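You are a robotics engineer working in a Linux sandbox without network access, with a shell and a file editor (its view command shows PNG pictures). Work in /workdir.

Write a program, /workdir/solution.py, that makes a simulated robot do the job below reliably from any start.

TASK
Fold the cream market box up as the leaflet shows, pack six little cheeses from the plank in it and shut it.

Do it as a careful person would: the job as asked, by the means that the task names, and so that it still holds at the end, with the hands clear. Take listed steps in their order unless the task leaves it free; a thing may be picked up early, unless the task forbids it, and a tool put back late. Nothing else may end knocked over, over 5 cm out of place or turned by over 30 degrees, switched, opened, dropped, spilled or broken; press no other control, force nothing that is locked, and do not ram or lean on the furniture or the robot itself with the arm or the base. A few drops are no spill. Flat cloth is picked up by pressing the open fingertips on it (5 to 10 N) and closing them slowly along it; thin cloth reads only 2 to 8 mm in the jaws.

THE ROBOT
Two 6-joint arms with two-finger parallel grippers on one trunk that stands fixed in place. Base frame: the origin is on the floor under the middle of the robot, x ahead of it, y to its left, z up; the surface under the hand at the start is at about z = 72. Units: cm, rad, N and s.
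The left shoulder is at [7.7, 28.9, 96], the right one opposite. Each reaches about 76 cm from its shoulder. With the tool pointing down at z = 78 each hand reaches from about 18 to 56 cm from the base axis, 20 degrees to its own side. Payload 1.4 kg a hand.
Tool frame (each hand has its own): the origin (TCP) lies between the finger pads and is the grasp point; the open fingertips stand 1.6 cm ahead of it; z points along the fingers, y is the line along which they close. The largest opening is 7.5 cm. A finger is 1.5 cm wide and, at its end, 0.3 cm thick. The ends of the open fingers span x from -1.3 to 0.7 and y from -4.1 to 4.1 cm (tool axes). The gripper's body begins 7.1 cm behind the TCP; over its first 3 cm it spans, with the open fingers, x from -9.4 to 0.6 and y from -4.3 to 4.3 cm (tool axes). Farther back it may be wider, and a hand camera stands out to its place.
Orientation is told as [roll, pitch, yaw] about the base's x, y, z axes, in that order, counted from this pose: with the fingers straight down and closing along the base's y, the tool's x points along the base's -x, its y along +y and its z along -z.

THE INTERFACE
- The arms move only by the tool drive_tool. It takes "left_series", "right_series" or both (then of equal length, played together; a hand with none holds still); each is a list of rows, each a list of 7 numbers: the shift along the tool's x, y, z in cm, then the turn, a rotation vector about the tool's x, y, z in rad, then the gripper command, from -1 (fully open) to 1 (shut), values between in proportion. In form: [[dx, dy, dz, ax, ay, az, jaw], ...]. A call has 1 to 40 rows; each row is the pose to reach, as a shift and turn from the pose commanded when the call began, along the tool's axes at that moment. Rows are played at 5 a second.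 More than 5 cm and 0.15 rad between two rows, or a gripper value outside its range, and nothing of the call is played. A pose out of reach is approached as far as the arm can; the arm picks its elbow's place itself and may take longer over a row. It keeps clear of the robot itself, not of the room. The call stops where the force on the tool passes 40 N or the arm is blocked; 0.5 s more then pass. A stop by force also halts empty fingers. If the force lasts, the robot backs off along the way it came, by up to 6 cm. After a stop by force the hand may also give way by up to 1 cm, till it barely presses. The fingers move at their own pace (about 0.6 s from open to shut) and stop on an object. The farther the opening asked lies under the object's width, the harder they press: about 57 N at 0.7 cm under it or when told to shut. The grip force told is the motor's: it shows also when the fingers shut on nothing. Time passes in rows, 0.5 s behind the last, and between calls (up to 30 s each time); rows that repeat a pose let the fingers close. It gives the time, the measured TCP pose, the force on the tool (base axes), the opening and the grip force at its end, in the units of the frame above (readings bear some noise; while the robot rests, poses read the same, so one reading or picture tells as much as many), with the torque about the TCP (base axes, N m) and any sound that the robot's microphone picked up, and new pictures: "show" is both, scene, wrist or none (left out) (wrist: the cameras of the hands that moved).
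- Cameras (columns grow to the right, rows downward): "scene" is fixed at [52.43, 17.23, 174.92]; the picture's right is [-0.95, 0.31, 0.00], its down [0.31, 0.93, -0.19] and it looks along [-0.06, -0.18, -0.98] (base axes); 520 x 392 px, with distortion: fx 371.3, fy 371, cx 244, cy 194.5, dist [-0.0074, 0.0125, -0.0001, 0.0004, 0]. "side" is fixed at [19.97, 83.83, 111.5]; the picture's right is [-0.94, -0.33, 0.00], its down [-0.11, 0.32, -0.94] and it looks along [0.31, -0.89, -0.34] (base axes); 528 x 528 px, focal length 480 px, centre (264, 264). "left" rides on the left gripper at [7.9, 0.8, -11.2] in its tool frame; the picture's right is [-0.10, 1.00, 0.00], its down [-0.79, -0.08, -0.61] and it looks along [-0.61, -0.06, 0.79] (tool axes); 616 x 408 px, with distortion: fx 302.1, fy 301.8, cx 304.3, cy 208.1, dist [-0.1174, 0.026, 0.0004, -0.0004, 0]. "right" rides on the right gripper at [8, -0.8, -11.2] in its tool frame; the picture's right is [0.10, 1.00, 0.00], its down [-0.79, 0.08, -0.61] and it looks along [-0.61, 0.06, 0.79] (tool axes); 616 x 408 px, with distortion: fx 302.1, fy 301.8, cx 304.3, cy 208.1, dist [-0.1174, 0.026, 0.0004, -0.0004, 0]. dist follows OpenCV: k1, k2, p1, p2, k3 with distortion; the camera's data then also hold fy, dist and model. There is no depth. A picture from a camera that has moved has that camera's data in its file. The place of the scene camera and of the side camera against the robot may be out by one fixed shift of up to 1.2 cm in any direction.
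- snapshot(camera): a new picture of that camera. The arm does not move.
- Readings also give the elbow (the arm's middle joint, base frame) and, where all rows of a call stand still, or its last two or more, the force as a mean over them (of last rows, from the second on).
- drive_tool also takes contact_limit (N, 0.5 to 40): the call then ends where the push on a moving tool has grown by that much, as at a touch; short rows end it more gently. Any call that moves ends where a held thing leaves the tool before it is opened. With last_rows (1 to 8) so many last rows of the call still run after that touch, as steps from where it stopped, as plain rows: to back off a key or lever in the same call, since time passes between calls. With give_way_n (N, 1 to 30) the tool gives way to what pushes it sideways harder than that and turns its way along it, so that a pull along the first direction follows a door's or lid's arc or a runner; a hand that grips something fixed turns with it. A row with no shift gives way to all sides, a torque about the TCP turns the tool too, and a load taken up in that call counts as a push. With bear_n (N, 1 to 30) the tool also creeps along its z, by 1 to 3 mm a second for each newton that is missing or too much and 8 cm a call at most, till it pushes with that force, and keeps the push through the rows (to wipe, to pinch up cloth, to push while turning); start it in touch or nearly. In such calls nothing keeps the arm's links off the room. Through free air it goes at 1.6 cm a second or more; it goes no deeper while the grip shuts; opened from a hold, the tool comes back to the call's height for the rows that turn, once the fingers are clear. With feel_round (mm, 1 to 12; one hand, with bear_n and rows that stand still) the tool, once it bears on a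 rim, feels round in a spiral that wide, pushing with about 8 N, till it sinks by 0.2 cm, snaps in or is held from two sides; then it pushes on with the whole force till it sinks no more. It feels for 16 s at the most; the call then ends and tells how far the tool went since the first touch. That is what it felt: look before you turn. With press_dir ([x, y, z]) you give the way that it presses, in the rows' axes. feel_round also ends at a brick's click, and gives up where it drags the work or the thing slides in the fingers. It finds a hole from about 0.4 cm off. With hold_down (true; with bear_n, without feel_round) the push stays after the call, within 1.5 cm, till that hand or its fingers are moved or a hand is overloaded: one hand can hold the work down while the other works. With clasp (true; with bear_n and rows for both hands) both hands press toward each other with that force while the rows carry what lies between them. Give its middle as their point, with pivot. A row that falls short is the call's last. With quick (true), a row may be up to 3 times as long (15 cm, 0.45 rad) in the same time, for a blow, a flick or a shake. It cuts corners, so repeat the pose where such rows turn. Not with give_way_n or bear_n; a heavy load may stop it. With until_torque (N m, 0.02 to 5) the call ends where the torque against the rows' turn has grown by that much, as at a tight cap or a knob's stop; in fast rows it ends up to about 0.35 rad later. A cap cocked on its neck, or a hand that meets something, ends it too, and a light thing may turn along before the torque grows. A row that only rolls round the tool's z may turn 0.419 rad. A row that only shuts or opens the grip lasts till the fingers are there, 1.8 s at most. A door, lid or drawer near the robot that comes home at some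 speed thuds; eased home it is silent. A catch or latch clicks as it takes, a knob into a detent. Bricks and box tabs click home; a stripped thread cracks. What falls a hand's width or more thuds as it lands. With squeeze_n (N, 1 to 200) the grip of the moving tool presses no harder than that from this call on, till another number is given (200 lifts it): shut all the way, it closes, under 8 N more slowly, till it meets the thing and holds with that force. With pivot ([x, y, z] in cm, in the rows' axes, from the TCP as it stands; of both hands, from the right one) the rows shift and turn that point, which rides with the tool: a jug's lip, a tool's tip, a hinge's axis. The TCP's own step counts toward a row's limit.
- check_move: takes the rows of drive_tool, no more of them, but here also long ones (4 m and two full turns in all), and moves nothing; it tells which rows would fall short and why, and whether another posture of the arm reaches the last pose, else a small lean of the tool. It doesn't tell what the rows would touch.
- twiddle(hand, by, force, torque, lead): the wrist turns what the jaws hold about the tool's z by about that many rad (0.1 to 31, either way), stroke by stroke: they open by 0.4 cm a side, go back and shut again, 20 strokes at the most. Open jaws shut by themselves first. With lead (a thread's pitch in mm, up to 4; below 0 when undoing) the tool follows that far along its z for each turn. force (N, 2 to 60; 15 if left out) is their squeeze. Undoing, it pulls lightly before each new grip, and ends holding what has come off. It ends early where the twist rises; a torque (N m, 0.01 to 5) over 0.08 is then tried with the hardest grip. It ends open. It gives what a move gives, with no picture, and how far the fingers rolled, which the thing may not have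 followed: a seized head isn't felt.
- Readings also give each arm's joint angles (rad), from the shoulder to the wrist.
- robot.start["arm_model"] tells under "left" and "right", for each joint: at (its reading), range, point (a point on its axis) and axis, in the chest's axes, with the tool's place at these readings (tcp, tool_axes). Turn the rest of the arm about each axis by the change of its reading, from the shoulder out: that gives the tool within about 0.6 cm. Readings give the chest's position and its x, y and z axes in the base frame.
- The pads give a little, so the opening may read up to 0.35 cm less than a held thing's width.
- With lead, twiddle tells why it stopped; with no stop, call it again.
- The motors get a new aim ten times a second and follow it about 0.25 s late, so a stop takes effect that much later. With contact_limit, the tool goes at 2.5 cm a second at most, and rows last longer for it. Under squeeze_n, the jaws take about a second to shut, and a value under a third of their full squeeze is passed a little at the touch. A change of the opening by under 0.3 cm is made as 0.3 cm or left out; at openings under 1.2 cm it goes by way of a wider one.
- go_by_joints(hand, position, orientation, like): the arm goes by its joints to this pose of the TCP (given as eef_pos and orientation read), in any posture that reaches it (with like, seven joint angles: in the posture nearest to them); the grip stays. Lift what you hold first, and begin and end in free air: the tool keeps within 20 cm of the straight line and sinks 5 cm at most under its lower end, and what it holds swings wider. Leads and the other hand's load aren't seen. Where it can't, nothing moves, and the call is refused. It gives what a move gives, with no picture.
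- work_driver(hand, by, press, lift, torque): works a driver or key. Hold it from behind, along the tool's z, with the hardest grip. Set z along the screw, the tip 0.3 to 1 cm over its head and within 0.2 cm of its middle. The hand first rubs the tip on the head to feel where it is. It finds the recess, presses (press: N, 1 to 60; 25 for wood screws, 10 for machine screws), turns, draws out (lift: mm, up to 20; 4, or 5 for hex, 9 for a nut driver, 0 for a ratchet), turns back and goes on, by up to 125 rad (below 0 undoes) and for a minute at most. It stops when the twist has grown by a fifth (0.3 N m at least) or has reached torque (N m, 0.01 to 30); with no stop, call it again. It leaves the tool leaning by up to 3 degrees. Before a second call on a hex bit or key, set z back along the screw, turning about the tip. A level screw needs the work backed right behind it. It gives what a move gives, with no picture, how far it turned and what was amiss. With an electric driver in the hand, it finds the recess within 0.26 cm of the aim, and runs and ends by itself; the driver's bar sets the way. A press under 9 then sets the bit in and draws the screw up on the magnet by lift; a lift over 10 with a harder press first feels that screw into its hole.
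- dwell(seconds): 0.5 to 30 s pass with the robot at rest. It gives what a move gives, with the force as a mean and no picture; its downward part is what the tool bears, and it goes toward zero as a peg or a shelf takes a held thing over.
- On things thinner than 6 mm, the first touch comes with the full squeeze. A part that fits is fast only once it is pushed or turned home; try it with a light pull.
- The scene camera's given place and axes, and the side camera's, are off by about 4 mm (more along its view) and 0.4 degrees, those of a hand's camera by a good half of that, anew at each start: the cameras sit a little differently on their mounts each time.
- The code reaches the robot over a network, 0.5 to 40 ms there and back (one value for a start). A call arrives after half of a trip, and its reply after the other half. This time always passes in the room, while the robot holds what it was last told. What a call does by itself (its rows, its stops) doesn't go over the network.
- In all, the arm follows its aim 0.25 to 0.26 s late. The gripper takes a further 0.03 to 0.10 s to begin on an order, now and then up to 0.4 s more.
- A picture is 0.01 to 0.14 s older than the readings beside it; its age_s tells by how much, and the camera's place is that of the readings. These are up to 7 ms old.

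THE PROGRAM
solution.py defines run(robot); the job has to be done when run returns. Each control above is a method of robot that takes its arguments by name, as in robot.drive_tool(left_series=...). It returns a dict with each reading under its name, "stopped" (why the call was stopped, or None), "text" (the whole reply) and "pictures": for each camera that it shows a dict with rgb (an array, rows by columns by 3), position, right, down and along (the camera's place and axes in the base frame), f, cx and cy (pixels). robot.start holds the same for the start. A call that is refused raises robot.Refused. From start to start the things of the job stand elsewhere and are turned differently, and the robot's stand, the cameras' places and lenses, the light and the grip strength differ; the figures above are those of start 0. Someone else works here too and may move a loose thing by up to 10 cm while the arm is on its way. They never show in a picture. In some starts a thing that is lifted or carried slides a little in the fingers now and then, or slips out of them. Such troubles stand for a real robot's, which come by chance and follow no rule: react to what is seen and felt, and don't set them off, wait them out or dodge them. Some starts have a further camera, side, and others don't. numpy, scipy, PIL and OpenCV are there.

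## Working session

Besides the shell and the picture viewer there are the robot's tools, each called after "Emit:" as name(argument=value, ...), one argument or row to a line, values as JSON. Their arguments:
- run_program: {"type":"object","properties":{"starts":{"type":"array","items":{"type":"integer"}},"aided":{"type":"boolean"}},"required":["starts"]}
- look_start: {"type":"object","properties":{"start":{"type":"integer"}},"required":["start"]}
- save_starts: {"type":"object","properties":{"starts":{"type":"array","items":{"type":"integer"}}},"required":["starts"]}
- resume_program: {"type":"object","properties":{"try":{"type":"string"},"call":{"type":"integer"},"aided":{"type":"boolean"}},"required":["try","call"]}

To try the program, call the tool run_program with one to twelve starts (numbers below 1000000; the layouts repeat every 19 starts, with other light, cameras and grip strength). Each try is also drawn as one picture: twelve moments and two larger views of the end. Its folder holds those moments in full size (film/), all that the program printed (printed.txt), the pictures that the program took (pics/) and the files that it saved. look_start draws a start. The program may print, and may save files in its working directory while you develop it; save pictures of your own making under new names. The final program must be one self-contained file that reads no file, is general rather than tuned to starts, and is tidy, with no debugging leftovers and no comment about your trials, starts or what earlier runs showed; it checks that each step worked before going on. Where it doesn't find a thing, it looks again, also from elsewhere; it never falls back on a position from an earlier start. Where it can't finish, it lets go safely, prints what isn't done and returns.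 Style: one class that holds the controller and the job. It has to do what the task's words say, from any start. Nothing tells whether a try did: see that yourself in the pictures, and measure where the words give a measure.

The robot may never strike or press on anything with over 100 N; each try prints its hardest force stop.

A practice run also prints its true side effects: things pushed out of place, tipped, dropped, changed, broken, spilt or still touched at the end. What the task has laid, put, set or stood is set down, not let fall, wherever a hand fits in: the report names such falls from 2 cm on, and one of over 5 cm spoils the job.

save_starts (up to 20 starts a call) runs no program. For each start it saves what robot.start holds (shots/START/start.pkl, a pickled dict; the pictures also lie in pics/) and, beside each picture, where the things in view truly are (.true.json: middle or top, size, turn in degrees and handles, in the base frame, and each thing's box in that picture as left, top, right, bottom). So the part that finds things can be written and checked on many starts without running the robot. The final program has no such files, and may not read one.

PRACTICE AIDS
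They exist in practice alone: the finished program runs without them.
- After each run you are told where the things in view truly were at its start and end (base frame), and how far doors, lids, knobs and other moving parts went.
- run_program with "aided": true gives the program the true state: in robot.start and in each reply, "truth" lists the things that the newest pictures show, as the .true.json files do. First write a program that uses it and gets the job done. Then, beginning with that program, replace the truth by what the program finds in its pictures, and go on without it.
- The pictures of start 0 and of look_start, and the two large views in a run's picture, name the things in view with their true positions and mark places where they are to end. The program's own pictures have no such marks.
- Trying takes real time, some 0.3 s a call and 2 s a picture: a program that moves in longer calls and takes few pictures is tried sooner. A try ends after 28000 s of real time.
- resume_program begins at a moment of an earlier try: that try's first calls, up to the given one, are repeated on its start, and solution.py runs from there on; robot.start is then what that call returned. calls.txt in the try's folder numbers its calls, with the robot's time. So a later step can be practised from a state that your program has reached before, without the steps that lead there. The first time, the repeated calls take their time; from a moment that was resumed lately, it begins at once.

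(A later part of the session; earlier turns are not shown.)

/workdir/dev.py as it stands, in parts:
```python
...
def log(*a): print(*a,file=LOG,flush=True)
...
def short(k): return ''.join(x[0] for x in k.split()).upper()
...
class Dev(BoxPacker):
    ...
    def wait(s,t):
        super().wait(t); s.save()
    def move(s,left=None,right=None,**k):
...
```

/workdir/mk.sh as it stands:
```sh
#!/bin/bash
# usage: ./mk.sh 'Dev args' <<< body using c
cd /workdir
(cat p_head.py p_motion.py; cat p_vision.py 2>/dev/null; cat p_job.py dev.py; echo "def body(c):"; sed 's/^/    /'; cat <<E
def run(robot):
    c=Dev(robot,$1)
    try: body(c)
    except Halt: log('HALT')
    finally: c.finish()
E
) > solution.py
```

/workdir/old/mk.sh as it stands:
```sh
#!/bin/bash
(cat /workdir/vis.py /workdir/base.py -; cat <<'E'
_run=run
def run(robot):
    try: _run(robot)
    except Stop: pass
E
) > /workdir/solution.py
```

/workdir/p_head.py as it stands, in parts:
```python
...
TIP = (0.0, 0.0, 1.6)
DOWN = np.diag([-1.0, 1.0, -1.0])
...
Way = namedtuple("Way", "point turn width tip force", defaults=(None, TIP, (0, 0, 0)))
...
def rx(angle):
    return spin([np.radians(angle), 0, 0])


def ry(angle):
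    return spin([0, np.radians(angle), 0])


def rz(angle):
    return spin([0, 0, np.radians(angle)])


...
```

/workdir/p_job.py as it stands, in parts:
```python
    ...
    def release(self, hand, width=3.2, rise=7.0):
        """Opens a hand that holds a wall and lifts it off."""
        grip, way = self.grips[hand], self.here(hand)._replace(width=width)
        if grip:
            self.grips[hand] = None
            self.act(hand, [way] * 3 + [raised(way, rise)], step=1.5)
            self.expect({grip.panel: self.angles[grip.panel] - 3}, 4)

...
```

```bash
cd /workdir && cut -c1-170 runs/068_start9/log.txt
```

```text
159 body+4 r(-5.3 -2.6 1.9) d(0.1 0.4 1.2) F(-1 0 4) B(1.0 -2.0)-4 RFE=90 
    ready w 3.80 f 1 {'IW': 41.4, 'FW': 90.2, 'WT': 96.9} tilt 0 T [-0.02 -0.03  0.01]
160 body+5 r(-6.4 -2.6 1.7) d(0.4 0.4 1.0) F(-3 -1 6) w1.38 B(1.1 -1.9)-4 IW=98 WT=74 
    pinch w 1.38 f 43 {'IW': 97.8, 'FW': 89.3, 'WT': 73.6} tilt 0 T [ 0.04 -0.55  0.04]
    wait w 0.88 f 46 {'IW': 109.9, 'FW': 89.9, 'WT': 70.2} tilt 0 T [-0.37  0.65  0.01]
162 body+8 r(-6.8 -2.5 1.7) d(0 0.5 1.0) F(3 1 5) w0.93 B(1.1 -2.0)-4 IW=110 WT=70 
    pitch 6 w 0.93 f 50 {'IW': 110.5, 'FW': 89.9, 'WT': 69.5} tilt 1 T [-0.35  1.15  0.14]
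163 body+8 r(-7.1 -2.6 1.8) d(-0.3 0.4 1.1) F(2 0 7) w0.95 B(0.9 -2.0)-4/6  
    pitch 12 w 0.95 f 51 {'IW': 111.1, 'FW': 89.9, 'WT': 68.8} tilt 6 T [-0.19  1.35  0.24]
164 body+8 r(-6.6 -2.4 1.7) d(0.2 0.6 1.0) F(-4 -1 1) w0.88 B(1.2 -1.6)-3/5 IW=107 WT=73 
    pitch 0 w 0.88 f 46 {'IW': 107.1, 'FW': 90.5, 'WT': 73.1} tilt 5 T [ 0.08 -0.68  0.07]
165 body+8 r(-6.1 -2.1 2.0) d(0.7 0.9 1.3) F(0 1 4) w0.90 B(1.4 -1.2)-1  
    pitch -8 w 0.90 f 48 {'IW': 106.2, 'FW': 90.5, 'WT': 74.1} tilt 1 T [-0.14 -0.81 -0.04]
166 body+8 r(-6.3 -2.2 1.8) d(0.5 0.8 1.1) F(1 1 4) w0.88 B(1.5 -1.4)-2  
    pitch 0 w 0.88 f 45 {'IW': 107.7, 'FW': 89.8, 'WT': 72.5} tilt 0 T [-0.29  0.36  0.03]
167 body+8 r(-6.9 -2.3 1.8) d(-0.1 0.7 1.1) F(3 1 6) w0.95 B(1.2 -1.8)-4/3  
    pitch 8 w 0.95 f 49 {'IW': 109.0, 'FW': 89.8, 'WT': 71.1} tilt 3 T [-0.27  1.2   0.15]
168 body+8 r(-6.5 -2.4 1.8) d(0.3 0.6 1.1) F(-2 -2 3) w0.85 B(1.3 -1.7)-4/3  
    pitch 0 w 0.85 f 45 {'IW': 106.1, 'FW': 90.4, 'WT': 74.2} tilt 3 T [ 0.3  -0.23  0.02]
169 body+10 r(-6.6 -2.3 1.6) d(0.2 0.7 0.9) F(0 2 5) w0.85 B(1.3 -1.7)-3/3  
    roll 28 w 0.85 f 46 {'IW': 106.1, 'FW': 90.1, 'WT': 74.2} tilt 3 T [-0.52 -0.09 -0.06]
170 body+10 r(-6.3 -2.1 2.0) d(0.5 0.9 1.3) F(2 3 4) w0.88 B(1.4 -1.5)-3/3  
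    roll 8 w 0.88 f 46 {'IW': 105.3, 'FW': 90.4, 'WT': 75.0} tilt 3 T [ 0.51 -0.2   0.  ]
171 body+10 r(-6.5 -2.3 1.7) d(0.3 0.7 1.0) F(-1 1 4) w0.85 B(1.4 -1.5)-3/3  
    roll 18 w 0.85 f 45 {'IW': 105.7, 'FW': 89.8, 'WT': 74.6} tilt 3 T [-0.37 -0.04 -0.07]
END real 66 robot 355 10:03:14
```

```bash
cd /workdir && for s in 1 16 8 11 13 2 10; do echo "--- $s"; grep -E "^[0-9]+ lock_tabs" runs/065_start$s/log.txt | sed -n '3,9p' | cut -c1-140; done; cat > tmp/tabs.py <<'E'
def way(z, width, down=0.0, u=-6.8, th=0, ro=18, ya=0, v=-3):
    return Way((u, v, z), rz(ya) @ rx(ro) @ ry(-th) @ rz(90) @ DOWN, width, TIP, (0, 0, -down))
def press(z, down=0.0, v=6.5, u=-6.8):
    return Way((u, v, z), rx(-22) @ DOWN, 0, (-0.3, 0, 1.6), (0, 0, -down))
def st(t): log('   ',t,'w %.2f'%c.reply['right_grip_width'],'f %.0f'%c.reply['right_finger_force'],{short(k):round(v,1) for k,v in c.seen.items() if k in('front wall','wall top','inner wall')},'tilt',c.tbox['tilt'],'clicks',c.clicks)
E
(cat tmp/tabs.py; cat <<'E'
for sq in (25,15,10,6,3,1):
    c.move(right=[way(1.5, 0)] * 3, squeeze_n=sq); c.wait(2); st('squeeze %d'%sq)
for w in (1.2,1.5,2.0):
    c.move(right=[way(1.5, w)] * 3); c.wait(2); st('open %.1f'%w)
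E
) | ./mk.sh 'resume=("068_start9",161)'
```

```text
--- 1
161 lock_tabs+13 r(-7.2 -3.1 3.3) d(-0.4 -0.1 -0.5) F(-1 -1 -1) B(0.6 0.7)+1  
162 lock_tabs+14 r(-7.0 -3.3 3.4) d(-0.2 -0.3 -0.4) F(0 0 0) w0.87 B(0.4 0.7)+0  
163 lock_tabs+15 r(-7.0 -3.2 3.2) d(-0.2 -0.2 0.9) F(-1 -1 2) w0.87 B(0.5 0.7)+0  
164 lock_tabs+13 r(-6.8 -3.1 3.6) d(0 -0.1 -0.2) F(-1 -2 0) B(0.5 0.7)+0/2 LS=91 IW=95 
165 lock_tabs+14 r(-6.9 -3.2 3.5) d(-0.1 -0.2 -0.3) F(-1 0 -1) w0.90 B(0.5 0.7)+0 IW=111 
166 lock_tabs+15 r(-7.1 -3.2 2.9) d(-0.3 -0.2 0.6) F(0 -1 1) w0.93 B(0.5 0.7)+0 WT=80 IW=100 !!stopped in row 16 (right hand): the arm was b
167 lock_tabs+16 r(-7.3 -3.5 5.1) d(-0.5 -0.5 -1.9) F(-3 -2 0) B(0.5 0.7)+0  
--- 16
161 lock_tabs+13 r(-7.0 -3.2 3.3) d(-0.2 -0.2 -0.5) F(1 1 -1) B(1.1 0)-1  
162 lock_tabs+14 r(-6.9 -3.2 3.4) d(-0.1 -0.2 -0.4) F(1 1 0) w0.85 B(1.0 0)-1  
163 lock_tabs+15 r(-6.9 -3.2 3.2) d(-0.1 -0.2 0.9) F(-3 -3 2) w0.85 B(1.1 0)-1  
164 lock_tabs+13 r(-6.7 -2.9 3.3) d(0.1 0.1 -0.5) F(4 4 -1) B(1.0 0)-1 IW=95 
165 lock_tabs+14 r(-6.8 -3.0 3.4) d(0 0 -0.4) F(0 1 -1) w0.99 B(1.0 -0.1)-1 IW=108 
166 lock_tabs+15 r(-7.0 -3.0 3.0) d(-0.2 0 0.7) F(1 1 2) w0.88 B(1.1 -0.1)-1  !!stopped in row 15 (right hand): the arm was blocked; the com
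167 lock_tabs+13 r(-6.8 -3.1 2.2) d(0 -0.1 -1.6) F(0 1 -2) B(1.0 -0.1)-1 IW=95 WT=75 
--- 8
161 lock_tabs+13 r(-6.9 -3.3 3.3) d(-0.1 -0.3 -0.5) F(1 0 -1) B(0.3 -1.1)-1  
162 lock_tabs+14 r(-6.9 -3.2 3.5) d(-0.1 -0.2 -0.3) F(0 1 0) w0.88 B(0.2 -1.0)-1  
163 lock_tabs+15 r(-7.0 -3.0 3.4) d(-0.2 0 1.1) F(1 0 5) w0.88 B(0.2 -1.0)-1  
164 lock_tabs+13 r(-6.9 -3.0 3.1) d(-0.1 0 -0.7) F(-1 -2 -1) B(0.2 -1.0)-1 IW=106 
165 lock_tabs+14 r(-7.0 -3.1 3.2) d(-0.2 -0.1 -0.6) F(1 0 0) w0.88 B(0.2 -1.1)-1  
166 lock_tabs+15 r(-6.9 -3.1 3.1) d(-0.1 -0.1 0.8) F(0 0 1) w0.88 B(0.2 -1.0)-1 WT=77 IW=103 !!stopped in row 15 (right hand): the arm was b
167 lock_tabs+13 r(-7.1 -3.8 2.1) d(-0.3 -0.8 -1.7) F(2 3 -2) B(0.1 -1.0)-2  
--- 11
161 lock_tabs+13 r(-6.9 -2.9 2.7) d(-0.1 0.1 -1.1) F(2 2 -2) B(-0.1 -0.7)-1/4 LS=92 IW=96 WT=74 
162 lock_tabs+14 r(-6.9 -2.9 2.7) d(-0.1 0.1 -1.1) F(0 2 0) w1.42 B(-0.1 -0.8)-1/4 IW=99 
163 lock_tabs+15 r(-6.9 -3.1 1.4) d(-0.1 -0.1 -0.9) F(-2 -1 0) w1.36 B(0.1 -0.9)-1 LS=89 IW=102 WT=71 
164 lock_tabs+13 r(-6.9 -3.1 2.5) d(-0.1 -0.1 -1.3) F(1 2 -2) B(0 -1.0)-1/4 LS=92 IW=95 WT=75 
165 lock_tabs+14 r(-7.1 -3.2 2.5) d(-0.3 -0.2 -1.3) F(-2 -1 -2) w0.88 B(0 -1.0)-1/4 IW=110 WT=70 
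166 lock_tabs+15 r(-7.0 -3.2 1.5) d(-0.2 -0.2 -0.8) F(3 0 -2) w0.88 B(0.2 -0.9)-1 LS=89 IW=104 WT=76 
167 lock_tabs+13 r(-7.0 -3.3 3.1) d(-0.2 -0.3 -0.7) F(-1 -1 -1) B(0.2 -0.9)-1  
--- 13
161 lock_tabs+13 r(-6.8 -2.9 2.7) d(0 0.1 -1.1) F(1 3 -3) w1.47 B(-0.3 -0.3)-0/4 LS=92 IW=99 WT=73 
162 lock_tabs+14 r(-6.9 -2.9 2.7) d(-0.1 0.1 -1.1) F(-1 1 1) w1.32 B(-0.3 -0.3)-0/4 IW=102 
163 lock_tabs+15 r(-7.0 -3.2 1.2) d(-0.2 -0.2 -1.1) F(0 2 0) w0.93 B(-0.2 -0.4)-0/2 IW=110 WT=70 
164 lock_tabs+13 r(-6.8 -3.1 3.2) d(0 -0.1 -0.6) F(2 1 -1) B(-0.2 -0.4)-0 LS=88 
165 lock_tabs+14 r(-6.9 -3.2 3.4) d(-0.1 -0.2 -0.4) F(0 1 0) w0.87 B(-0.2 -0.4)-0  
166 lock_tabs+15 r(-7.1 -3.0 3.1) d(-0.3 0 0.8) F(0 1 1) w0.90 B(-0.1 -0.4)-0 WT=80 IW=100 !!stopped in row 15 (right hand): the arm was blo
167 lock_tabs+16 r(-7.3 -3.5 5.2) d(-0.5 -0.5 -1.8) F(2 2 -1) B(-0.1 -0.4)-0  
--- 2
161 lock_tabs+13 r(-7.0 -3.1 3.3) d(-0.2 -0.1 -0.5) F(0 -2 -1) B(0.8 -0.3)-1  
162 lock_tabs+14 r(-7.1 -3.1 3.5) d(-0.3 -0.1 -0.3) F(-1 -1 0) w0.86 B(0.6 -0.3)-1  
163 lock_tabs+15 r(-7.1 -2.9 3.0) d(-0.3 0.1 0.7) F(-4 -5 2) w0.89 B(0.8 -0.3)-1 WT=80 IW=101 
164 lock_tabs+13 r(-7.1 -3.1 3.1) d(-0.3 -0.1 -0.7) F(0 0 -1) B(0.7 -0.3)-1  
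165 lock_tabs+14 r(-7.1 -3.1 3.4) d(-0.3 -0.1 -0.4) F(0 -1 0) w0.91 B(0.7 -0.3)-1  
166 lock_tabs+15 r(-7.2 -3.0 3.1) d(-0.4 0 0.8) F(0 -1 2) w0.91 B(0.7 -0.3)-1  !!stopped in row 15 (right hand): the arm was blocked; the co
167 lock_tabs+16 r(-7.5 -3.6 5.3) d(-0.7 -0.6 -1.7) F(-2 -1 0) B(0.7 -0.3)-1  
--- 10
161 lock_tabs+13 r(-6.9 -3.2 3.3) d(-0.1 -0.2 -0.5) F(0 0 -1) B(-0.4 1.3)+2  
162 lock_tabs+14 r(-6.9 -3.1 3.4) d(-0.1 -0.1 -0.4) F(0 0 0) w0.88 B(-0.4 1.3)+2  
163 lock_tabs+15 r(-7.0 -3.0 3.2) d(-0.2 0 0.9) F(0 -1 0) w0.90 B(-0.4 1.3)+1 WT=80 IW=100  !!heard: click, click
164 lock_tabs+16 r(-6.9 -3.1 6.5) d(-0.1 -0.1 -0.5) F(4 3 0) B(-0.4 1.3)+1  
165 lock_tabs+19 r(-8.3 -25.0 15.6) d(-0.3 0 -0.4) F(0 1 0) B(-0.4 1.3)+1  
```

Emit:
resume_program(
  try="068_start9",
  call=161,
  aided=true,
)

```text
start 9: the program ran to its end; ended at 374 s after 18 calls; force stops 0; side effects: cheese box front is still touched; cheese box inner is still touched; cheese box left side is still touched; picture: runs/069_start9/film.png
truly, at the start (base frame, cm): cream market box middle [43.1, 13.3, 72.1], turned -83.0 degrees; little cheese middle [45.0, -9.3, 74.2], turned -162.0 degrees; cream market box inside top [43.3, 13.4, 72.3], turned -83.0 degrees; little cheese middle [45.0, -17.7, 74.2], turned 120.0 degrees; little cheese middle [53.2, -17.7, 74.2], turned 66.0 degrees; little cheese middle [36.8, -17.7, 74.2], turned -5.0 degrees; little cheese middle [36.8, -9.3, 74.2], turned -59.0 degrees; little cheese middle [53.2, -9.3, 74.2], turned -56.0 degrees; cream market box inner wall middle [28.1, 11.5, 72.1], turned to 0.0 degrees (shut 90.0, open 0.0); cream market box wall top middle [30.8, 11.8, 72.1], turned to 0.0 degrees (shut 90.0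, open 0.0); cream market box front wall middle [33.6, 12.2, 72.1], turned to -0.0 degrees (shut 90.0, open 0.0); plank middle [45.0, -13.5, 72.5], turned -90.0 degrees; cream market box right front ear middle [34.9, 0.1, 72.1], turned to -0.0 degrees (shut 90.0, open 0.0); cream market box left front ear middle [32.0, 24.2, 72.1], turned to -0.0 degrees (shut 90.0, open 0.0); cream market box right side middle [44.6, 1.3, 72.1], turned to 0.0 degrees (shut 90.0, open 0.0); cream market box left side middle [41.6, 25.4, 72.1], turned to -0.0 degrees (shut 90.0, open 0.0)
truly, at the end (base frame, cm): cream market box middle [48.3, 9.8, 72.2], turned -93.0 degrees; little cheese middle [45.0, -9.3, 74.2], turned -162.0 degrees; cream market box inside top [48.5, 9.8, 72.3], turned -93.0 degrees; little cheese middle [45.0, -17.7, 74.2], turned 120.0 degrees; little cheese middle [53.2, -17.7, 74.2], turned 66.0 degrees; little cheese middle [36.8, -17.7, 74.2], turned -5.0 degrees; little cheese middle [36.8, -9.3, 74.2], turned -59.0 degrees; little cheese middle [53.2, -9.3, 74.2], turned -56.0 degrees; cream market box left side middle [48.8, 19.5, 74.6], turned to 89.0 degrees (shut 90.0, open 0.0); cream market box right front ear middle [41.1, 3.3, 74.7], turned to 89.5 degrees (shut 90.0, open 0.0); cream market box inner wall middle [42.4, 10.1, 75.0], turned to 93.1 degrees (shut 90.0, open 0.0); cream market box front wall middle [41.1, 10.2, 74.6], turned to 88.5 degrees (shut 90.0, open 0.0); cream market box wall top middle [41.4, 10.1, 77.2], turned to 71.0 degrees (shut 90.0, open 0.0); cream market box left back ear middle [55.8, 16.4, 74.6], turned to 82.9 degrees (shut 90.0, open 0.0); cream market box left front ear middle [41.9, 16.9, 74.7], turned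 to 89.5 degrees (shut 90.0, open 0.0); cream market box right side middle [47.8, 0.1, 74.6], turned to 88.3 degrees (shut 90.0, open 0.0)
truly, parts that move: cream market box inner wall turns from 90 (shut) to 0 (open) degrees: 0 at the start, 0 to 109.9 on the way, 93.1 at the end; cream market box wall top turns from 90 (shut) to 0 (open) degrees: 0 at the start, 0 to 97.3 on the way, 71 at the end; cream market box front wall turns from 90 (shut) to 0 (open) degrees: -0 at the start, -0 to 90.4 on the way, 88.5 at the end; cream market box right front ear turns from 90 (shut) to 0 (open) degrees: -0 at the start, -0 to 91.9 on the way, 89.5 at the end; cream market box left front ear turns from 90 (shut) to 0 (open) degrees: -0 at the start, -0 to 89.9 on the way, 89.5 at the end; cream market box right side turns from 90 (shut) to 0 (open) degrees: 0 at the start, 0 to 90.4 on the way, 88.3 at the end; cream market box left side turns from 90 (shut) to 0 (open) degrees: -0 at the start, -0 to 89.9 on the way, 89 at the end; cream market box left back ear turns from 90 (shut) to 0 (open) degrees: 82.9 at the start, 82.9 to 82.9 on the way, 82.9 at the end
```

```bash
cd /workdir && cut -c1-170 runs/069_start9/log.txt
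```

```text
162 body+7 r(-6.6 -2.6 1.8) d(0.2 0.4 0.3) F(2 3 0) w0.90 B(1.1 -1.9)-4 IW=110 WT=70 
    squeeze 25 w 0.90 f 27 {'IW': 109.8, 'FW': 89.9, 'WT': 70.3} tilt 0 clicks 0
164 body+7 r(-6.6 -2.6 1.8) d(0.2 0.4 0.3) F(0 0 0) w0.90 B(1.1 -2.0)-4  
    squeeze 15 w 0.90 f 17 {'IW': 109.7, 'FW': 89.9, 'WT': 70.4} tilt 0 clicks 0
166 body+7 r(-6.6 -2.6 1.8) d(0.2 0.4 0.3) F(1 1 0) w0.90 B(1.1 -2.0)-4  
    squeeze 10 w 0.90 f 11 {'IW': 109.6, 'FW': 89.9, 'WT': 70.4} tilt 0 clicks 0
168 body+7 r(-6.7 -2.6 1.8) d(0.1 0.4 0.3) F(0 1 0) w0.93 B(1.1 -2.0)-4  
    squeeze 6 w 0.93 f 7 {'IW': 109.5, 'FW': 89.9, 'WT': 70.6} tilt 0 clicks 0
170 body+7 r(-6.7 -2.6 1.8) d(0.1 0.4 0.3) F(-1 0 0) w0.93 B(1.1 -2.0)-4  
    squeeze 3 w 0.93 f 7 {'IW': 109.4, 'FW': 89.9, 'WT': 70.7} tilt 0 clicks 0
172 body+7 r(-6.7 -2.6 1.8) d(0.1 0.4 0.3) F(1 0 0) w0.95 B(1.1 -2.0)-4  
    squeeze 1 w 0.95 f 5 {'IW': 108.3, 'FW': 89.9, 'WT': 71.6} tilt 0 clicks 0
174 body+9 r(-6.8 -2.7 1.8) d(0 0.3 0.3) F(-1 -1 0) B(1.0 -2.0)-4  
    open 1.2 w 1.25 f 0 {'IW': 108.6, 'FW': 89.8, 'WT': 69.6} tilt 0 clicks 0
176 body+9 r(-6.6 -2.7 1.8) d(0.2 0.3 0.3) F(-1 0 0) B(0.9 -1.9)-4 IW=99 
    open 1.5 w 1.57 f 2 {'IW': 98.7, 'FW': 89.0, 'WT': 71.3} tilt 0 clicks 0
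178 body+9 r(-6.4 -2.7 1.8) d(0.4 0.3 0.3) F(1 1 1) B(0.9 -1.9)-4 IW=93 
    open 2.0 w 2.00 f 1 {'IW': 93.1, 'FW': 88.5, 'WT': 71.0} tilt 0 clicks 0
END real 75 robot 374 10:06:27
```

```bash
cd /workdir && (cat tmp/tabs.py; cat <<'E'
c.move(right=[way(1.5, 0)] * 3, squeeze_n=6); st('light')
c.release("left")
c.move([press(9, v=9), press(7), press(5.4)], step=1.2); st('over')
c.move([press(5.3, 12)]); st('12')
c.move(right=[way(1.5, 1.3)] * 3); st('open')
for f in (15,18,21,24,27,30,33,36):
    if c.clicks<2: c.move([press(5.3, f)]*4); st('press %d'%f)
c.move([press(5.4), press(9, v=9), press(11, v=12)], [way(1.5, 2.5)] * 12 + [way(7, 2.5)], step=1.5); st('free')
E
) | ./mk.sh 'resume=("068_start9",161)'
```

```text
(no output)
```

Emit:
resume_program(
  try="068_start9",
  call=161,
  aided=true,
)

```text
start 9: the program ran to its end; ended at 353 s after 6 calls; force stops 0; side effects: none; picture: runs/070_start9/film.png
truly, at the start (base frame, cm): cream market box middle [43.1, 13.3, 72.1], turned -83.0 degrees; little cheese middle [45.0, -9.3, 74.2], turned -162.0 degrees; cream market box inside top [43.3, 13.4, 72.3], turned -83.0 degrees; little cheese middle [45.0, -17.7, 74.2], turned 120.0 degrees; little cheese middle [53.2, -17.7, 74.2], turned 66.0 degrees; little cheese middle [36.8, -17.7, 74.2], turned -5.0 degrees; little cheese middle [36.8, -9.3, 74.2], turned -59.0 degrees; little cheese middle [53.2, -9.3, 74.2], turned -56.0 degrees; cream market box inner wall middle [28.1, 11.5, 72.1], turned to 0.0 degrees (shut 90.0, open 0.0); cream market box wall top middle [30.8, 11.8, 72.1], turned to 0.0 degrees (shut 90.0, open 0.0); cream market box front wall middle [33.6, 12.2, 72.1], turned to -0.0 degrees (shut 90.0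, open 0.0); plank middle [45.0, -13.5, 72.5], turned -90.0 degrees; cream market box right front ear middle [34.9, 0.1, 72.1], turned to -0.0 degrees (shut 90.0, open 0.0); cream market box left front ear middle [32.0, 24.2, 72.1], turned to -0.0 degrees (shut 90.0, open 0.0); cream market box right side middle [44.6, 1.3, 72.1], turned to 0.0 degrees (shut 90.0, open 0.0); cream market box left side middle [41.6, 25.4, 72.1], turned to -0.0 degrees (shut 90.0, open 0.0)
truly, at the end (base frame, cm): cream market box middle [48.4, 9.7, 72.1], turned -92.0 degrees; little cheese middle [45.0, -9.3, 74.2], turned -162.0 degrees; cream market box inside top [48.6, 9.7, 72.3], turned -92.0 degrees; little cheese middle [45.0, -17.7, 74.2], turned 120.0 degrees; little cheese middle [53.2, -17.7, 74.2], turned 66.0 degrees; little cheese middle [36.8, -17.7, 74.2], turned -5.0 degrees; little cheese middle [36.8, -9.3, 74.2], turned -59.0 degrees; little cheese middle [53.2, -9.3, 74.2], turned -56.0 degrees; cream market box wall top middle [41.6, 10.0, 77.1], turned to 81.1 degrees (shut 90.0, open 0.0); cream market box right front ear middle [41.3, 3.2, 74.7], turned to 89.6 degrees (shut 90.0, open 0.0); cream market box inner wall middle [42.0, 10.0, 74.7], turned to 98.0 degrees (shut 90.0, open 0.0); cream market box front wall middle [41.3, 10.0, 74.6], turned to 89.5 degrees (shut 90.0, open 0.0); cream market box right side middle [48.0, 0.0, 74.6], turned to 88.8 degrees (shut 90.0, open 0.0); cream market box left front ear middle [41.9, 16.8, 74.7], turned to 89.6 degrees (shut 90.0, open 0.0); cream market box left side middle [48.9, 19.4, 74.6], turned to 89.0 degrees (shut 90.0, open 0.0); cream market box right back ear middle [55.3, 2.4, 74.7], turned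 to 82.9 degrees (shut 90.0, open 0.0)
truly, parts that move: cream market box inner wall turns from 90 (shut) to 0 (open) degrees: 0 at the start, 0 to 109.9 on the way, 98 at the end; cream market box wall top turns from 90 (shut) to 0 (open) degrees: 0 at the start, 0 to 97.3 on the way, 81.1 at the end; cream market box front wall turns from 90 (shut) to 0 (open) degrees: -0 at the start, -0 to 90.4 on the way, 89.5 at the end; cream market box right front ear turns from 90 (shut) to 0 (open) degrees: -0 at the start, -0 to 91.9 on the way, 89.6 at the end; cream market box left front ear turns from 90 (shut) to 0 (open) degrees: -0 at the start, -0 to 89.9 on the way, 89.6 at the end; cream market box right side turns from 90 (shut) to 0 (open) degrees: 0 at the start, 0 to 90.4 on the way, 88.8 at the end; cream market box left side turns from 90 (shut) to 0 (open) degrees: -0 at the start, -0 to 89.9 on the way, 89 at the end; cream market box left back ear turns from 90 (shut) to 0 (open) degrees: 82.9 at the start, 82.9 to 82.9 on the way, 82.9 at the end
```

```bash
cd /workdir && cut -c1-170 runs/070_start9/log.txt
```

```text
162 body+6 r(-6.7 -2.6 1.8) d(0.1 0.4 0.3) F(2 1 1) w0.93 B(1.1 -2.0)-4 IW=109 WT=71 
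    light w 0.93 f 8 {'IW': 109.4, 'FW': 89.9, 'WT': 70.6} tilt 0 clicks 0
163 release+5 l(0.4 9.9 8.4) d(-0.2 0 -0.5) F(0 0 -1) B(1.1 -2.0)-3  
164 body+8 l(-6.7 6.5 5.7) d(0.1 0 0.3) F(1 -1 -1) B(1.0 -2.0)-3  
    over w 0.93 f 8 {'IW': 108.7, 'FW': 89.9, 'WT': 71.4} tilt 0 clicks 0
165 body+9 l(-6.8 6.7 5.1) d(0 0.2 -0.2) F(0 0 11) B(1.0 -2.0)-3 IW=104 WT=76 
    12 w 0.93 f 8 {'IW': 104.4, 'FW': 89.7, 'WT': 75.8} tilt 0 clicks 0
166 body+10 r(-6.7 -2.6 1.8) d(0.1 0.4 0.3) F(1 1 0) B(1.0 -2.0)-3 IW=98 WT=81  !!heard: click, click
    open w 1.32 f 0 {'IW': 98.0, 'FW': 89.5, 'WT': 81.1} tilt 0 clicks 2
167 body+13 l(-7.0 12.0 10.6) d(-0.2 0 -0.4) F(0 -1 0) r(-6.9 -3.1 6.4) d(-0.1 -0.1 -0.6) F(2 1 0) B(1.0 -2.0)-3  
    free w 2.52 f 0 {'WT': 81.1, 'IW': 98.0, 'FW': 89.5} tilt 0 clicks 2
END real 21 robot 353 10:08:37
```

```bash
cd /workdir && for s in 9 8; do echo "--- $s"; awk '/FAILED roll/{f=1} f{print}' runs/067_start$s/log.txt | head -24 | cut -c1-190; done; echo; grep -B12 -A3 "FAILED fold" runs/067_start16/log.txt | cut -c1-170
```

```text
--- 9
FAILED roll the front wall in the right hand has no hold
161 let_go+6 l(0.8 9.6 6.2) d(0 -0.1 0.2) F(-2 1 0) B(0.5 -2.2)-3/5 IW=101 WT=72 
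162 let_go+11 l(3.9 8.8 17.6) d(-0.1 0 -0.3) F(3 -1 0) B(0.5 -2.2)-3/5  
163 let_go+6 r(-6.8 -4.1 6.6) d(0.1 0.1 -0.3) F(1 0 0) B(0.5 -2.2)-3  
164 let_go+11 r(-4.8 -2.4 17.4) d(0 -0.1 -0.5) F(1 0 -1) B(0.5 -2.2)-3  
165 survey+2 l(-13.2 25.4 19.0) d(-0.1 -0.1 0) F(2 0 0) r(-15.8 -25.3 19.0) d(-0.1 0.1 0) F(1 -1 0) B(0.5 -2.2)-3  
168   look survey+3 0.81/637 moved(-0.7 -0.3 0.2) B(1.2 -1.9)-3 LFE=90-5 RFE=90-7 WT=71-71 FW=89-55 IW=103-104 FW?0.3 WT?0.3 IW?0.1 
169 approach+3 l(-0.1 9.9 8.4) d(-0.1 0.2 -0.1) F(-5 2 0) B(1.2 -1.9)-3  
171   look approach+4 0.57/360 moved(-0.1 0.1 -0.3) B(1.3 -2.0)-3 LFE=90-6 WT=71-71 IW=103-104 FW=89-55 RFE=90-7 LFE?0.3 RFE?0.4 RBE?0.5 WT?0.3 IW?0.0 BW?0.4 LLW?0.1 slow 5
FAILED roll the front wall in the box is not seen
172 let_go+6 l(3.7 9.3 11.4) d(3.0 -0.6 -0.9) F(-6 1 -2) B(1.3 -2.0)-3  
173 let_go+11 l(4.9 9.2 17.1) d(-0.1 0.2 -0.4) F(5 -1 1) B(1.3 -2.0)-3  
174 let_go+6 r(-15.5 -25.2 22.7) d(0.1 -0.1 -0.3) F(0 -1 -1) B(1.3 -2.0)-3  
175 let_go+11 r(-15.5 -25.2 22.7) d(0 0 0) F(0 0 0) B(1.3 -2.0)-3  
176 survey+2 l(-12.4 25.5 18.9) d(-0.2 -0.2 -0.1) F(2 1 0) r(-14.8 -25.2 19.2) d(0 0.1 0.2) F(0 0 1) B(1.3 -2.0)-3  
179   look survey+3 0.84/637 moved(0.1 -0.1 0.2) B(1.2 -2.0)-3 LFE=90-6 RFE=90-6 WT=71-71 FW=89-55 IW=103-104 FW?0.3 WT?0.3 IW?0.1 
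180 approach+3 l(0 9.9 8.4) d(0 0.2 -0.2) F(-5 2 0) B(1.2 -2.0)-3  
182   look approach+4 0.72/359 moved(0.4 0 -0.4) B(0.8 -2.0)-3 LFE=90-4 WT=71-71 IW=103-104 FW=89-55 LBE?0.5 WT?0.3 IW?0.0 BW?0.4 LLW?0.1 slow 3
183 take+7 l(0.1 9.7 1.9) d(0.1 0 0.4) F(-1 0 0) B(0.8 -2.0)-3  
184 pinch+1 l(0 9.6 1.8) d(0 0 0.3) F(1 0 1) w0.20 B(0.7 -2.0)-3 LFE=87 IW=58 FW=51 WT=54 
185 hold+5 l(0 9.7 1.8) d(0 0.1 0.3) F(1 0 2) w0.20 B(0.7 -2.0)-3  
186 carry+5 l(-0.2 9.6 1.8) d(-0.2 -0.1 0.2) F(-3 1 1) w0.20 B(0.5 -2.3)-3  
187 approach+3 r(-17.1 -3.3 13.0) d(0.4 -0.3 0.1) F(-1 -2 0) B(0.7 -2.1)-3 RFE=83 
190   look approach+4 0.86/463 moved(-0.3 -0.1 0.1) B(1.0 -2.0)-3 IW=58-51 WT=54+38 RFE=83+4 slow 5
--- 8
FAILED roll the front wall in the right hand has no hold
161 let_go+6 l(0.5 9.7 5.9) d(0.3 -0.1 0.1) F(0 1 1) B(-0.4 -1.2)-1/5 IW=103 WT=71 
162 let_go+11 l(3.9 9.1 17.9) d(0 0 0) F(-2 1 -1) B(-0.3 -1.2)-1/4  
163 let_go+6 r(-7.1 -4.3 6.5) d(-0.1 0 -0.3) F(1 1 1) B(-0.4 -1.2)-1  
164 let_go+11 r(-5.2 -2.5 17.3) d(0 -0.1 -0.6) F(-1 0 -2) B(-0.4 -1.2)-1  
165 survey+2 l(-13.6 24.9 18.9) d(-0.1 -0.3 -0.1) F(2 0 -1) r(-15.4 -25.7 19.0) d(0 0.1 0) F(2 0 0) B(-0.4 -1.2)-1  
168   look survey+3 0.88/657 moved(-0.7 0 0.5) B(0.3 -1.2)-1 LFE=90-7 RFE=90-7 WT=70-70 FW=89-55 IW=104-105 FW?0.4 WT?0.3 IW?0.0 
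169 approach+3 l(0.2 10.0 8.7) d(0.2 0.1 0.1) F(-5 1 0) B(0.3 -1.2)-1  
171   look approach+4 0.85/364 moved(0 0 0) B(0.3 -1.1)-1 LFE=90-7 WT=70-70 IW=104-105 FW=89-55 RFE=90-7 WT?0.4 IW?0.1 
172 take+7 l(0.1 9.6 1.9) d(0.1 -0.1 0.3) F(1 0 0) B(0.3 -1.1)-1  
173 pinch+1 l(0 9.6 1.6) d(0 0 0.1) F(0 0 0) w0.20 B(0.3 -1.1)-1 IW=59 FW=52 WT=53 RFE=83 
174 hold+5 l(0 9.8 1.7) d(0 0.1 0.1) F(3 -1 -1) w0.20 B(0.2 -1.1)-1 LFE=87 
175 carry+5 l(-0.2 9.6 1.7) d(-0.2 -0.1 0.1) F(-2 0 0) w0.20 B(0.1 -1.4)-1  
176 approach+3 r(-17.5 -2.8 13.0) d(0 0.2 0) F(-2 -2 -1) B(0.3 -1.2)-1  
179   look approach+4 0.74/363 moved(0.1 0 -0.2) B(0.2 -1.2)-1 LFE=87-4 IW=59-61 FW=51-17 WT=53-53 RFE=82-77 LFE?0.1 WT?0.4 IW?0.1 slow 5
180 roll_front+32 r(-17.5 -2.9 3.5) d(0.1 0.1 0.2) F(0 1 0) B(0.3 -1.2)-1  
181 roll_front+33 r(-5.9 -3.1 9.4) d(1.4 -0.1 0.9) F(-1 -2 0) B(0.3 -1.2)-1 RS=84 
182 roll_front+34 r(-2.3 -3.7 5.4) d(0 -0.7 -1.3) F(1 0 1) B(0.3 -1.2)-1  
183 roll_front+36 r(-4.7 -3.7 3.0) d(-1.8 -0.7 -1.5) F(-2 -2 2) B(0.3 -1.2)-1 RFE=77 IW=65 FW=19 WT=60 LFE=82 
184 roll_front+42 r(-6.8 -3.9 1.4) d(-2.6 -0.9 -0.7) F(-3 -2 6) w3.36 B(0.5 -1.2)-1 RFE=84 IW=78 FW=0 WT=77 
185 lock_tabs+8 r(-7.6 -3.7 1.0) d(-1.6 -0.7 0.3) F(-4 -2 4) B(0.5 -1.2)-1 RFE=88 IW=91 WT=89 LFE=89 RS=80 
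186 lock_tabs+9 r(-7.0 -3.4 2.8) d(-0.2 -0.4 -0.6) F(-1 -2 0) w0.20 B(0.3 -1.1)-2 IW=86 FW=10 WT=77 RS=73 
187 lock_tabs+11 r(-6.9 -3.4 2.6) d(-0.1 -0.4 0) F(0 0 0) w0.24 B(0.3 -1.1)-2  
188 release+5 l(-0.2 9.8 8.2) d(-0.1 0 -0.4) F(-4 1 0) B(0.3 -1.1)-2  

73 fold_ear+20 l(10.2 10.0 2.8) d(0.2 0 0.3) F(1 0 0) B(1.1 -0.5)-0  
74 pinch+1 l(10.0 10.6 2.4) d(0 0 0) F(0 0 0) w0.24 B(1.1 -0.6)-0 LBE=0 LS=68 
75 fold_ear+22 l(4.4 8.6 2.8) d(0.1 0.2 -0.2) F(0 1 0) w0.24 B(1.0 -0.5)-0 LBE=141 LS=73 
77 fold_ear+25 l(6.5 7.6 3.4) d(0 0.3 0) F(1 1 0) w0.24 B(1.1 -0.6)-0 LBE=96 
78 fold_ear+28 l(6.4 8.9 8.7) d(-0.1 0 -0.4) F(-1 -1 0) B(1.1 -0.6)-0 LBE=84 
81   look fold_ear+30 0.97/503 moved(0.1 -0.1 0.3) B(1.1 -0.4)-0  
== fold the left front ear t=184
82 carry+5 r(0.2 -9.4 2.6) d(0.2 0.2 0.6) F(2 2 -1) w0.24 B(0.7 -0.1)+0  
83 approach+3 l(-10.2 10.5 8.2) d(-0.2 0.1 -0.2) F(1 -1 -1) B(0.9 -0.4)-1  
86   look approach+4 0.98/366 moved(-0.1 0 -0.2) B(1.1 -0.5)-1  
87 fold_ear+20 l(-10.0 10.2 2.6) d(0 -0.2 0.2) F(-1 0 1) B(1.1 -0.5)-1  
88 pinch+1 l(-9.8 9.4 2.7) d(-0.1 0.1 -0.1) F(0 0 -1) w1.53 B(1.2 -0.5)-1 LFE=9 LS=78 
FAILED fold the left front ear the left hand has no hold
89 let_go+6 l(-10.0 11.0 6.1) d(-0.2 0.1 -0.3) F(0 0 0) B(1.2 -0.5)-1 LFE=1 
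90 let_go+11 l(-6.1 7.8 18.7) d(0 0.2 -0.4) F(0 0 0) B(1.2 -0.5)-1  
91 let_go+6 r(-1.4 -9.7 5.9) d(0.2 0.1 -0.2) F(3 0 -1) B(1.2 -0.5)-1 RS=83 
```

```bash
cd /workdir && (cat tmp/tabs.py; cat <<'E'
c.move(right=[way(2.5, 0)] * 3, squeeze_n=200); st('full')
for i in range(4): c.wait(3); st('wait')
for i in range(3):
    if c.reply['right_grip_width']>1.05:
        c.move(right=[way(2.5, 0,th=8)] * 2+[way(2.5,0)], swing=0.05); st('wiggle')
E
) | ./mk.sh 'resume=("067_start9",160)'
```

```text
(no output)
```

Emit:
resume_program(
  try="067_start9",
  call=160,
  aided=true,
)

```text
start 9: the program ran to its end; ended at 352 s after 5 calls; force stops 0; side effects: cheese box front is still touched; cheese box inner is still touched; cheese box left side is still touched; picture: runs/071_start9/film.png
truly, at the start (base frame, cm): cream market box middle [43.1, 13.3, 72.1], turned -83.0 degrees; little cheese middle [45.0, -9.3, 74.2], turned -162.0 degrees; cream market box inside top [43.3, 13.4, 72.3], turned -83.0 degrees; little cheese middle [45.0, -17.7, 74.2], turned 120.0 degrees; little cheese middle [53.2, -17.7, 74.2], turned 66.0 degrees; little cheese middle [36.8, -17.7, 74.2], turned -5.0 degrees; little cheese middle [36.8, -9.3, 74.2], turned -59.0 degrees; little cheese middle [53.2, -9.3, 74.2], turned -56.0 degrees; cream market box inner wall middle [28.1, 11.5, 72.1], turned to 0.0 degrees (shut 90.0, open 0.0); cream market box wall top middle [30.8, 11.8, 72.1], turned to 0.0 degrees (shut 90.0, open 0.0); cream market box front wall middle [33.6, 12.2, 72.1], turned to -0.0 degrees (shut 90.0, open 0.0); plank middle [45.0, -13.5, 72.5], turned -90.0 degrees; cream market box right front ear middle [34.9, 0.1, 72.1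], turned to -0.0 degrees (shut 90.0, open 0.0); cream market box left front ear middle [32.0, 24.2, 72.1], turned to -0.0 degrees (shut 90.0, open 0.0); cream market box right side middle [44.6, 1.3, 72.1], turned to 0.0 degrees (shut 90.0, open 0.0); cream market box left side middle [41.6, 25.4, 72.1], turned to -0.0 degrees (shut 90.0, open 0.0)
truly, at the end (base frame, cm): cream market box middle [47.9, 9.4, 72.5], turned -92.0 degrees; little cheese middle [45.0, -9.3, 74.2], turned -162.0 degrees; cream market box inside top [48.1, 9.4, 72.6], turned -92.0 degrees; little cheese middle [45.0, -17.7, 74.2], turned 120.0 degrees; little cheese middle [53.2, -17.7, 74.2], turned 66.0 degrees; little cheese middle [36.8, -17.7, 74.2], turned -5.0 degrees; little cheese middle [36.8, -9.3, 74.2], turned -59.0 degrees; little cheese middle [53.2, -9.3, 74.2], turned -56.0 degrees; cream market box left side middle [48.4, 19.2, 74.8], turned to 89.3 degrees (shut 90.0, open 0.0); cream market box right front ear middle [40.9, 3.0, 75.2], turned to 89.6 degrees (shut 90.0, open 0.0); cream market box inner wall middle [41.5, 9.8, 75.3], turned to 108.9 degrees (shut 90.0, open 0.0); cream market box front wall middle [40.8, 9.8, 75.1], turned to 89.9 degrees (shut 90.0, open 0.0); cream market box wall top middle [41.2, 9.8, 77.6], turned to 71.3 degrees (shut 90.0, open 0.0); cream market box left back ear middle [55.4, 16.1, 74.7], turned to 82.9 degrees (shut 90.0, open 0.0); cream market box left front ear middle [41.4, 16.5, 75.0], turned to 89.6 degrees (shut 90.0, open 0.0); cream market box right side middle [47.6, -0.2, 75.1], turned to 89.2 degrees (shut 90.0, open 0.0)
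truly, parts that move: cream market box inner wall turns from 90 (shut) to 0 (open) degrees: 0 at the start, 0 to 109.6 on the way, 108.9 at the end; cream market box wall top turns from 90 (shut) to 0 (open) degrees: 0 at the start, 0 to 97.3 on the way, 71.3 at the end; cream market box front wall turns from 90 (shut) to 0 (open) degrees: -0 at the start, -0 to 90.4 on the way, 89.9 at the end; cream market box right front ear turns from 90 (shut) to 0 (open) degrees: -0 at the start, -0 to 91.9 on the way, 89.6 at the end; cream market box left front ear turns from 90 (shut) to 0 (open) degrees: -0 at the start, -0 to 89.9 on the way, 89.6 at the end; cream market box right side turns from 90 (shut) to 0 (open) degrees: 0 at the start, 0 to 90.4 on the way, 89.2 at the end; cream market box left side turns from 90 (shut) to 0 (open) degrees: -0 at the start, -0 to 90.1 on the way, 89.3 at the end; cream market box left back ear turns from 90 (shut) to 0 (open) degrees: 82.9 at the start, 82.9 to 82.9 on the way, 82.9 at the end
```

```bash
cd /workdir && cut -c1-170 runs/071_start9/log.txt
```

```text
161 body+6 r(-6.8 -2.8 2.5) d(0 0.2 0) F(-2 0 0) w1.32 B(0.6 -2.0)-3/2 IW=99 WT=73 
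    full w 1.32 f 46 {'IW': 99.2, 'FW': 89.2, 'WT': 73.1} tilt 2 clicks 0
    wait w 0.88 f 53 {'IW': 109.6, 'FW': 89.9, 'WT': 70.5} tilt 2 clicks 0
    wait w 0.88 f 53 {'IW': 109.2, 'FW': 89.9, 'WT': 71.0} tilt 2 clicks 0
    wait w 0.85 f 54 {'IW': 109.0, 'FW': 89.9, 'WT': 71.2} tilt 1 clicks 0
    wait w 0.85 f 53 {'IW': 108.9, 'FW': 89.9, 'WT': 71.3} tilt 1 clicks 0
END real 38 robot 352 10:10:37
```

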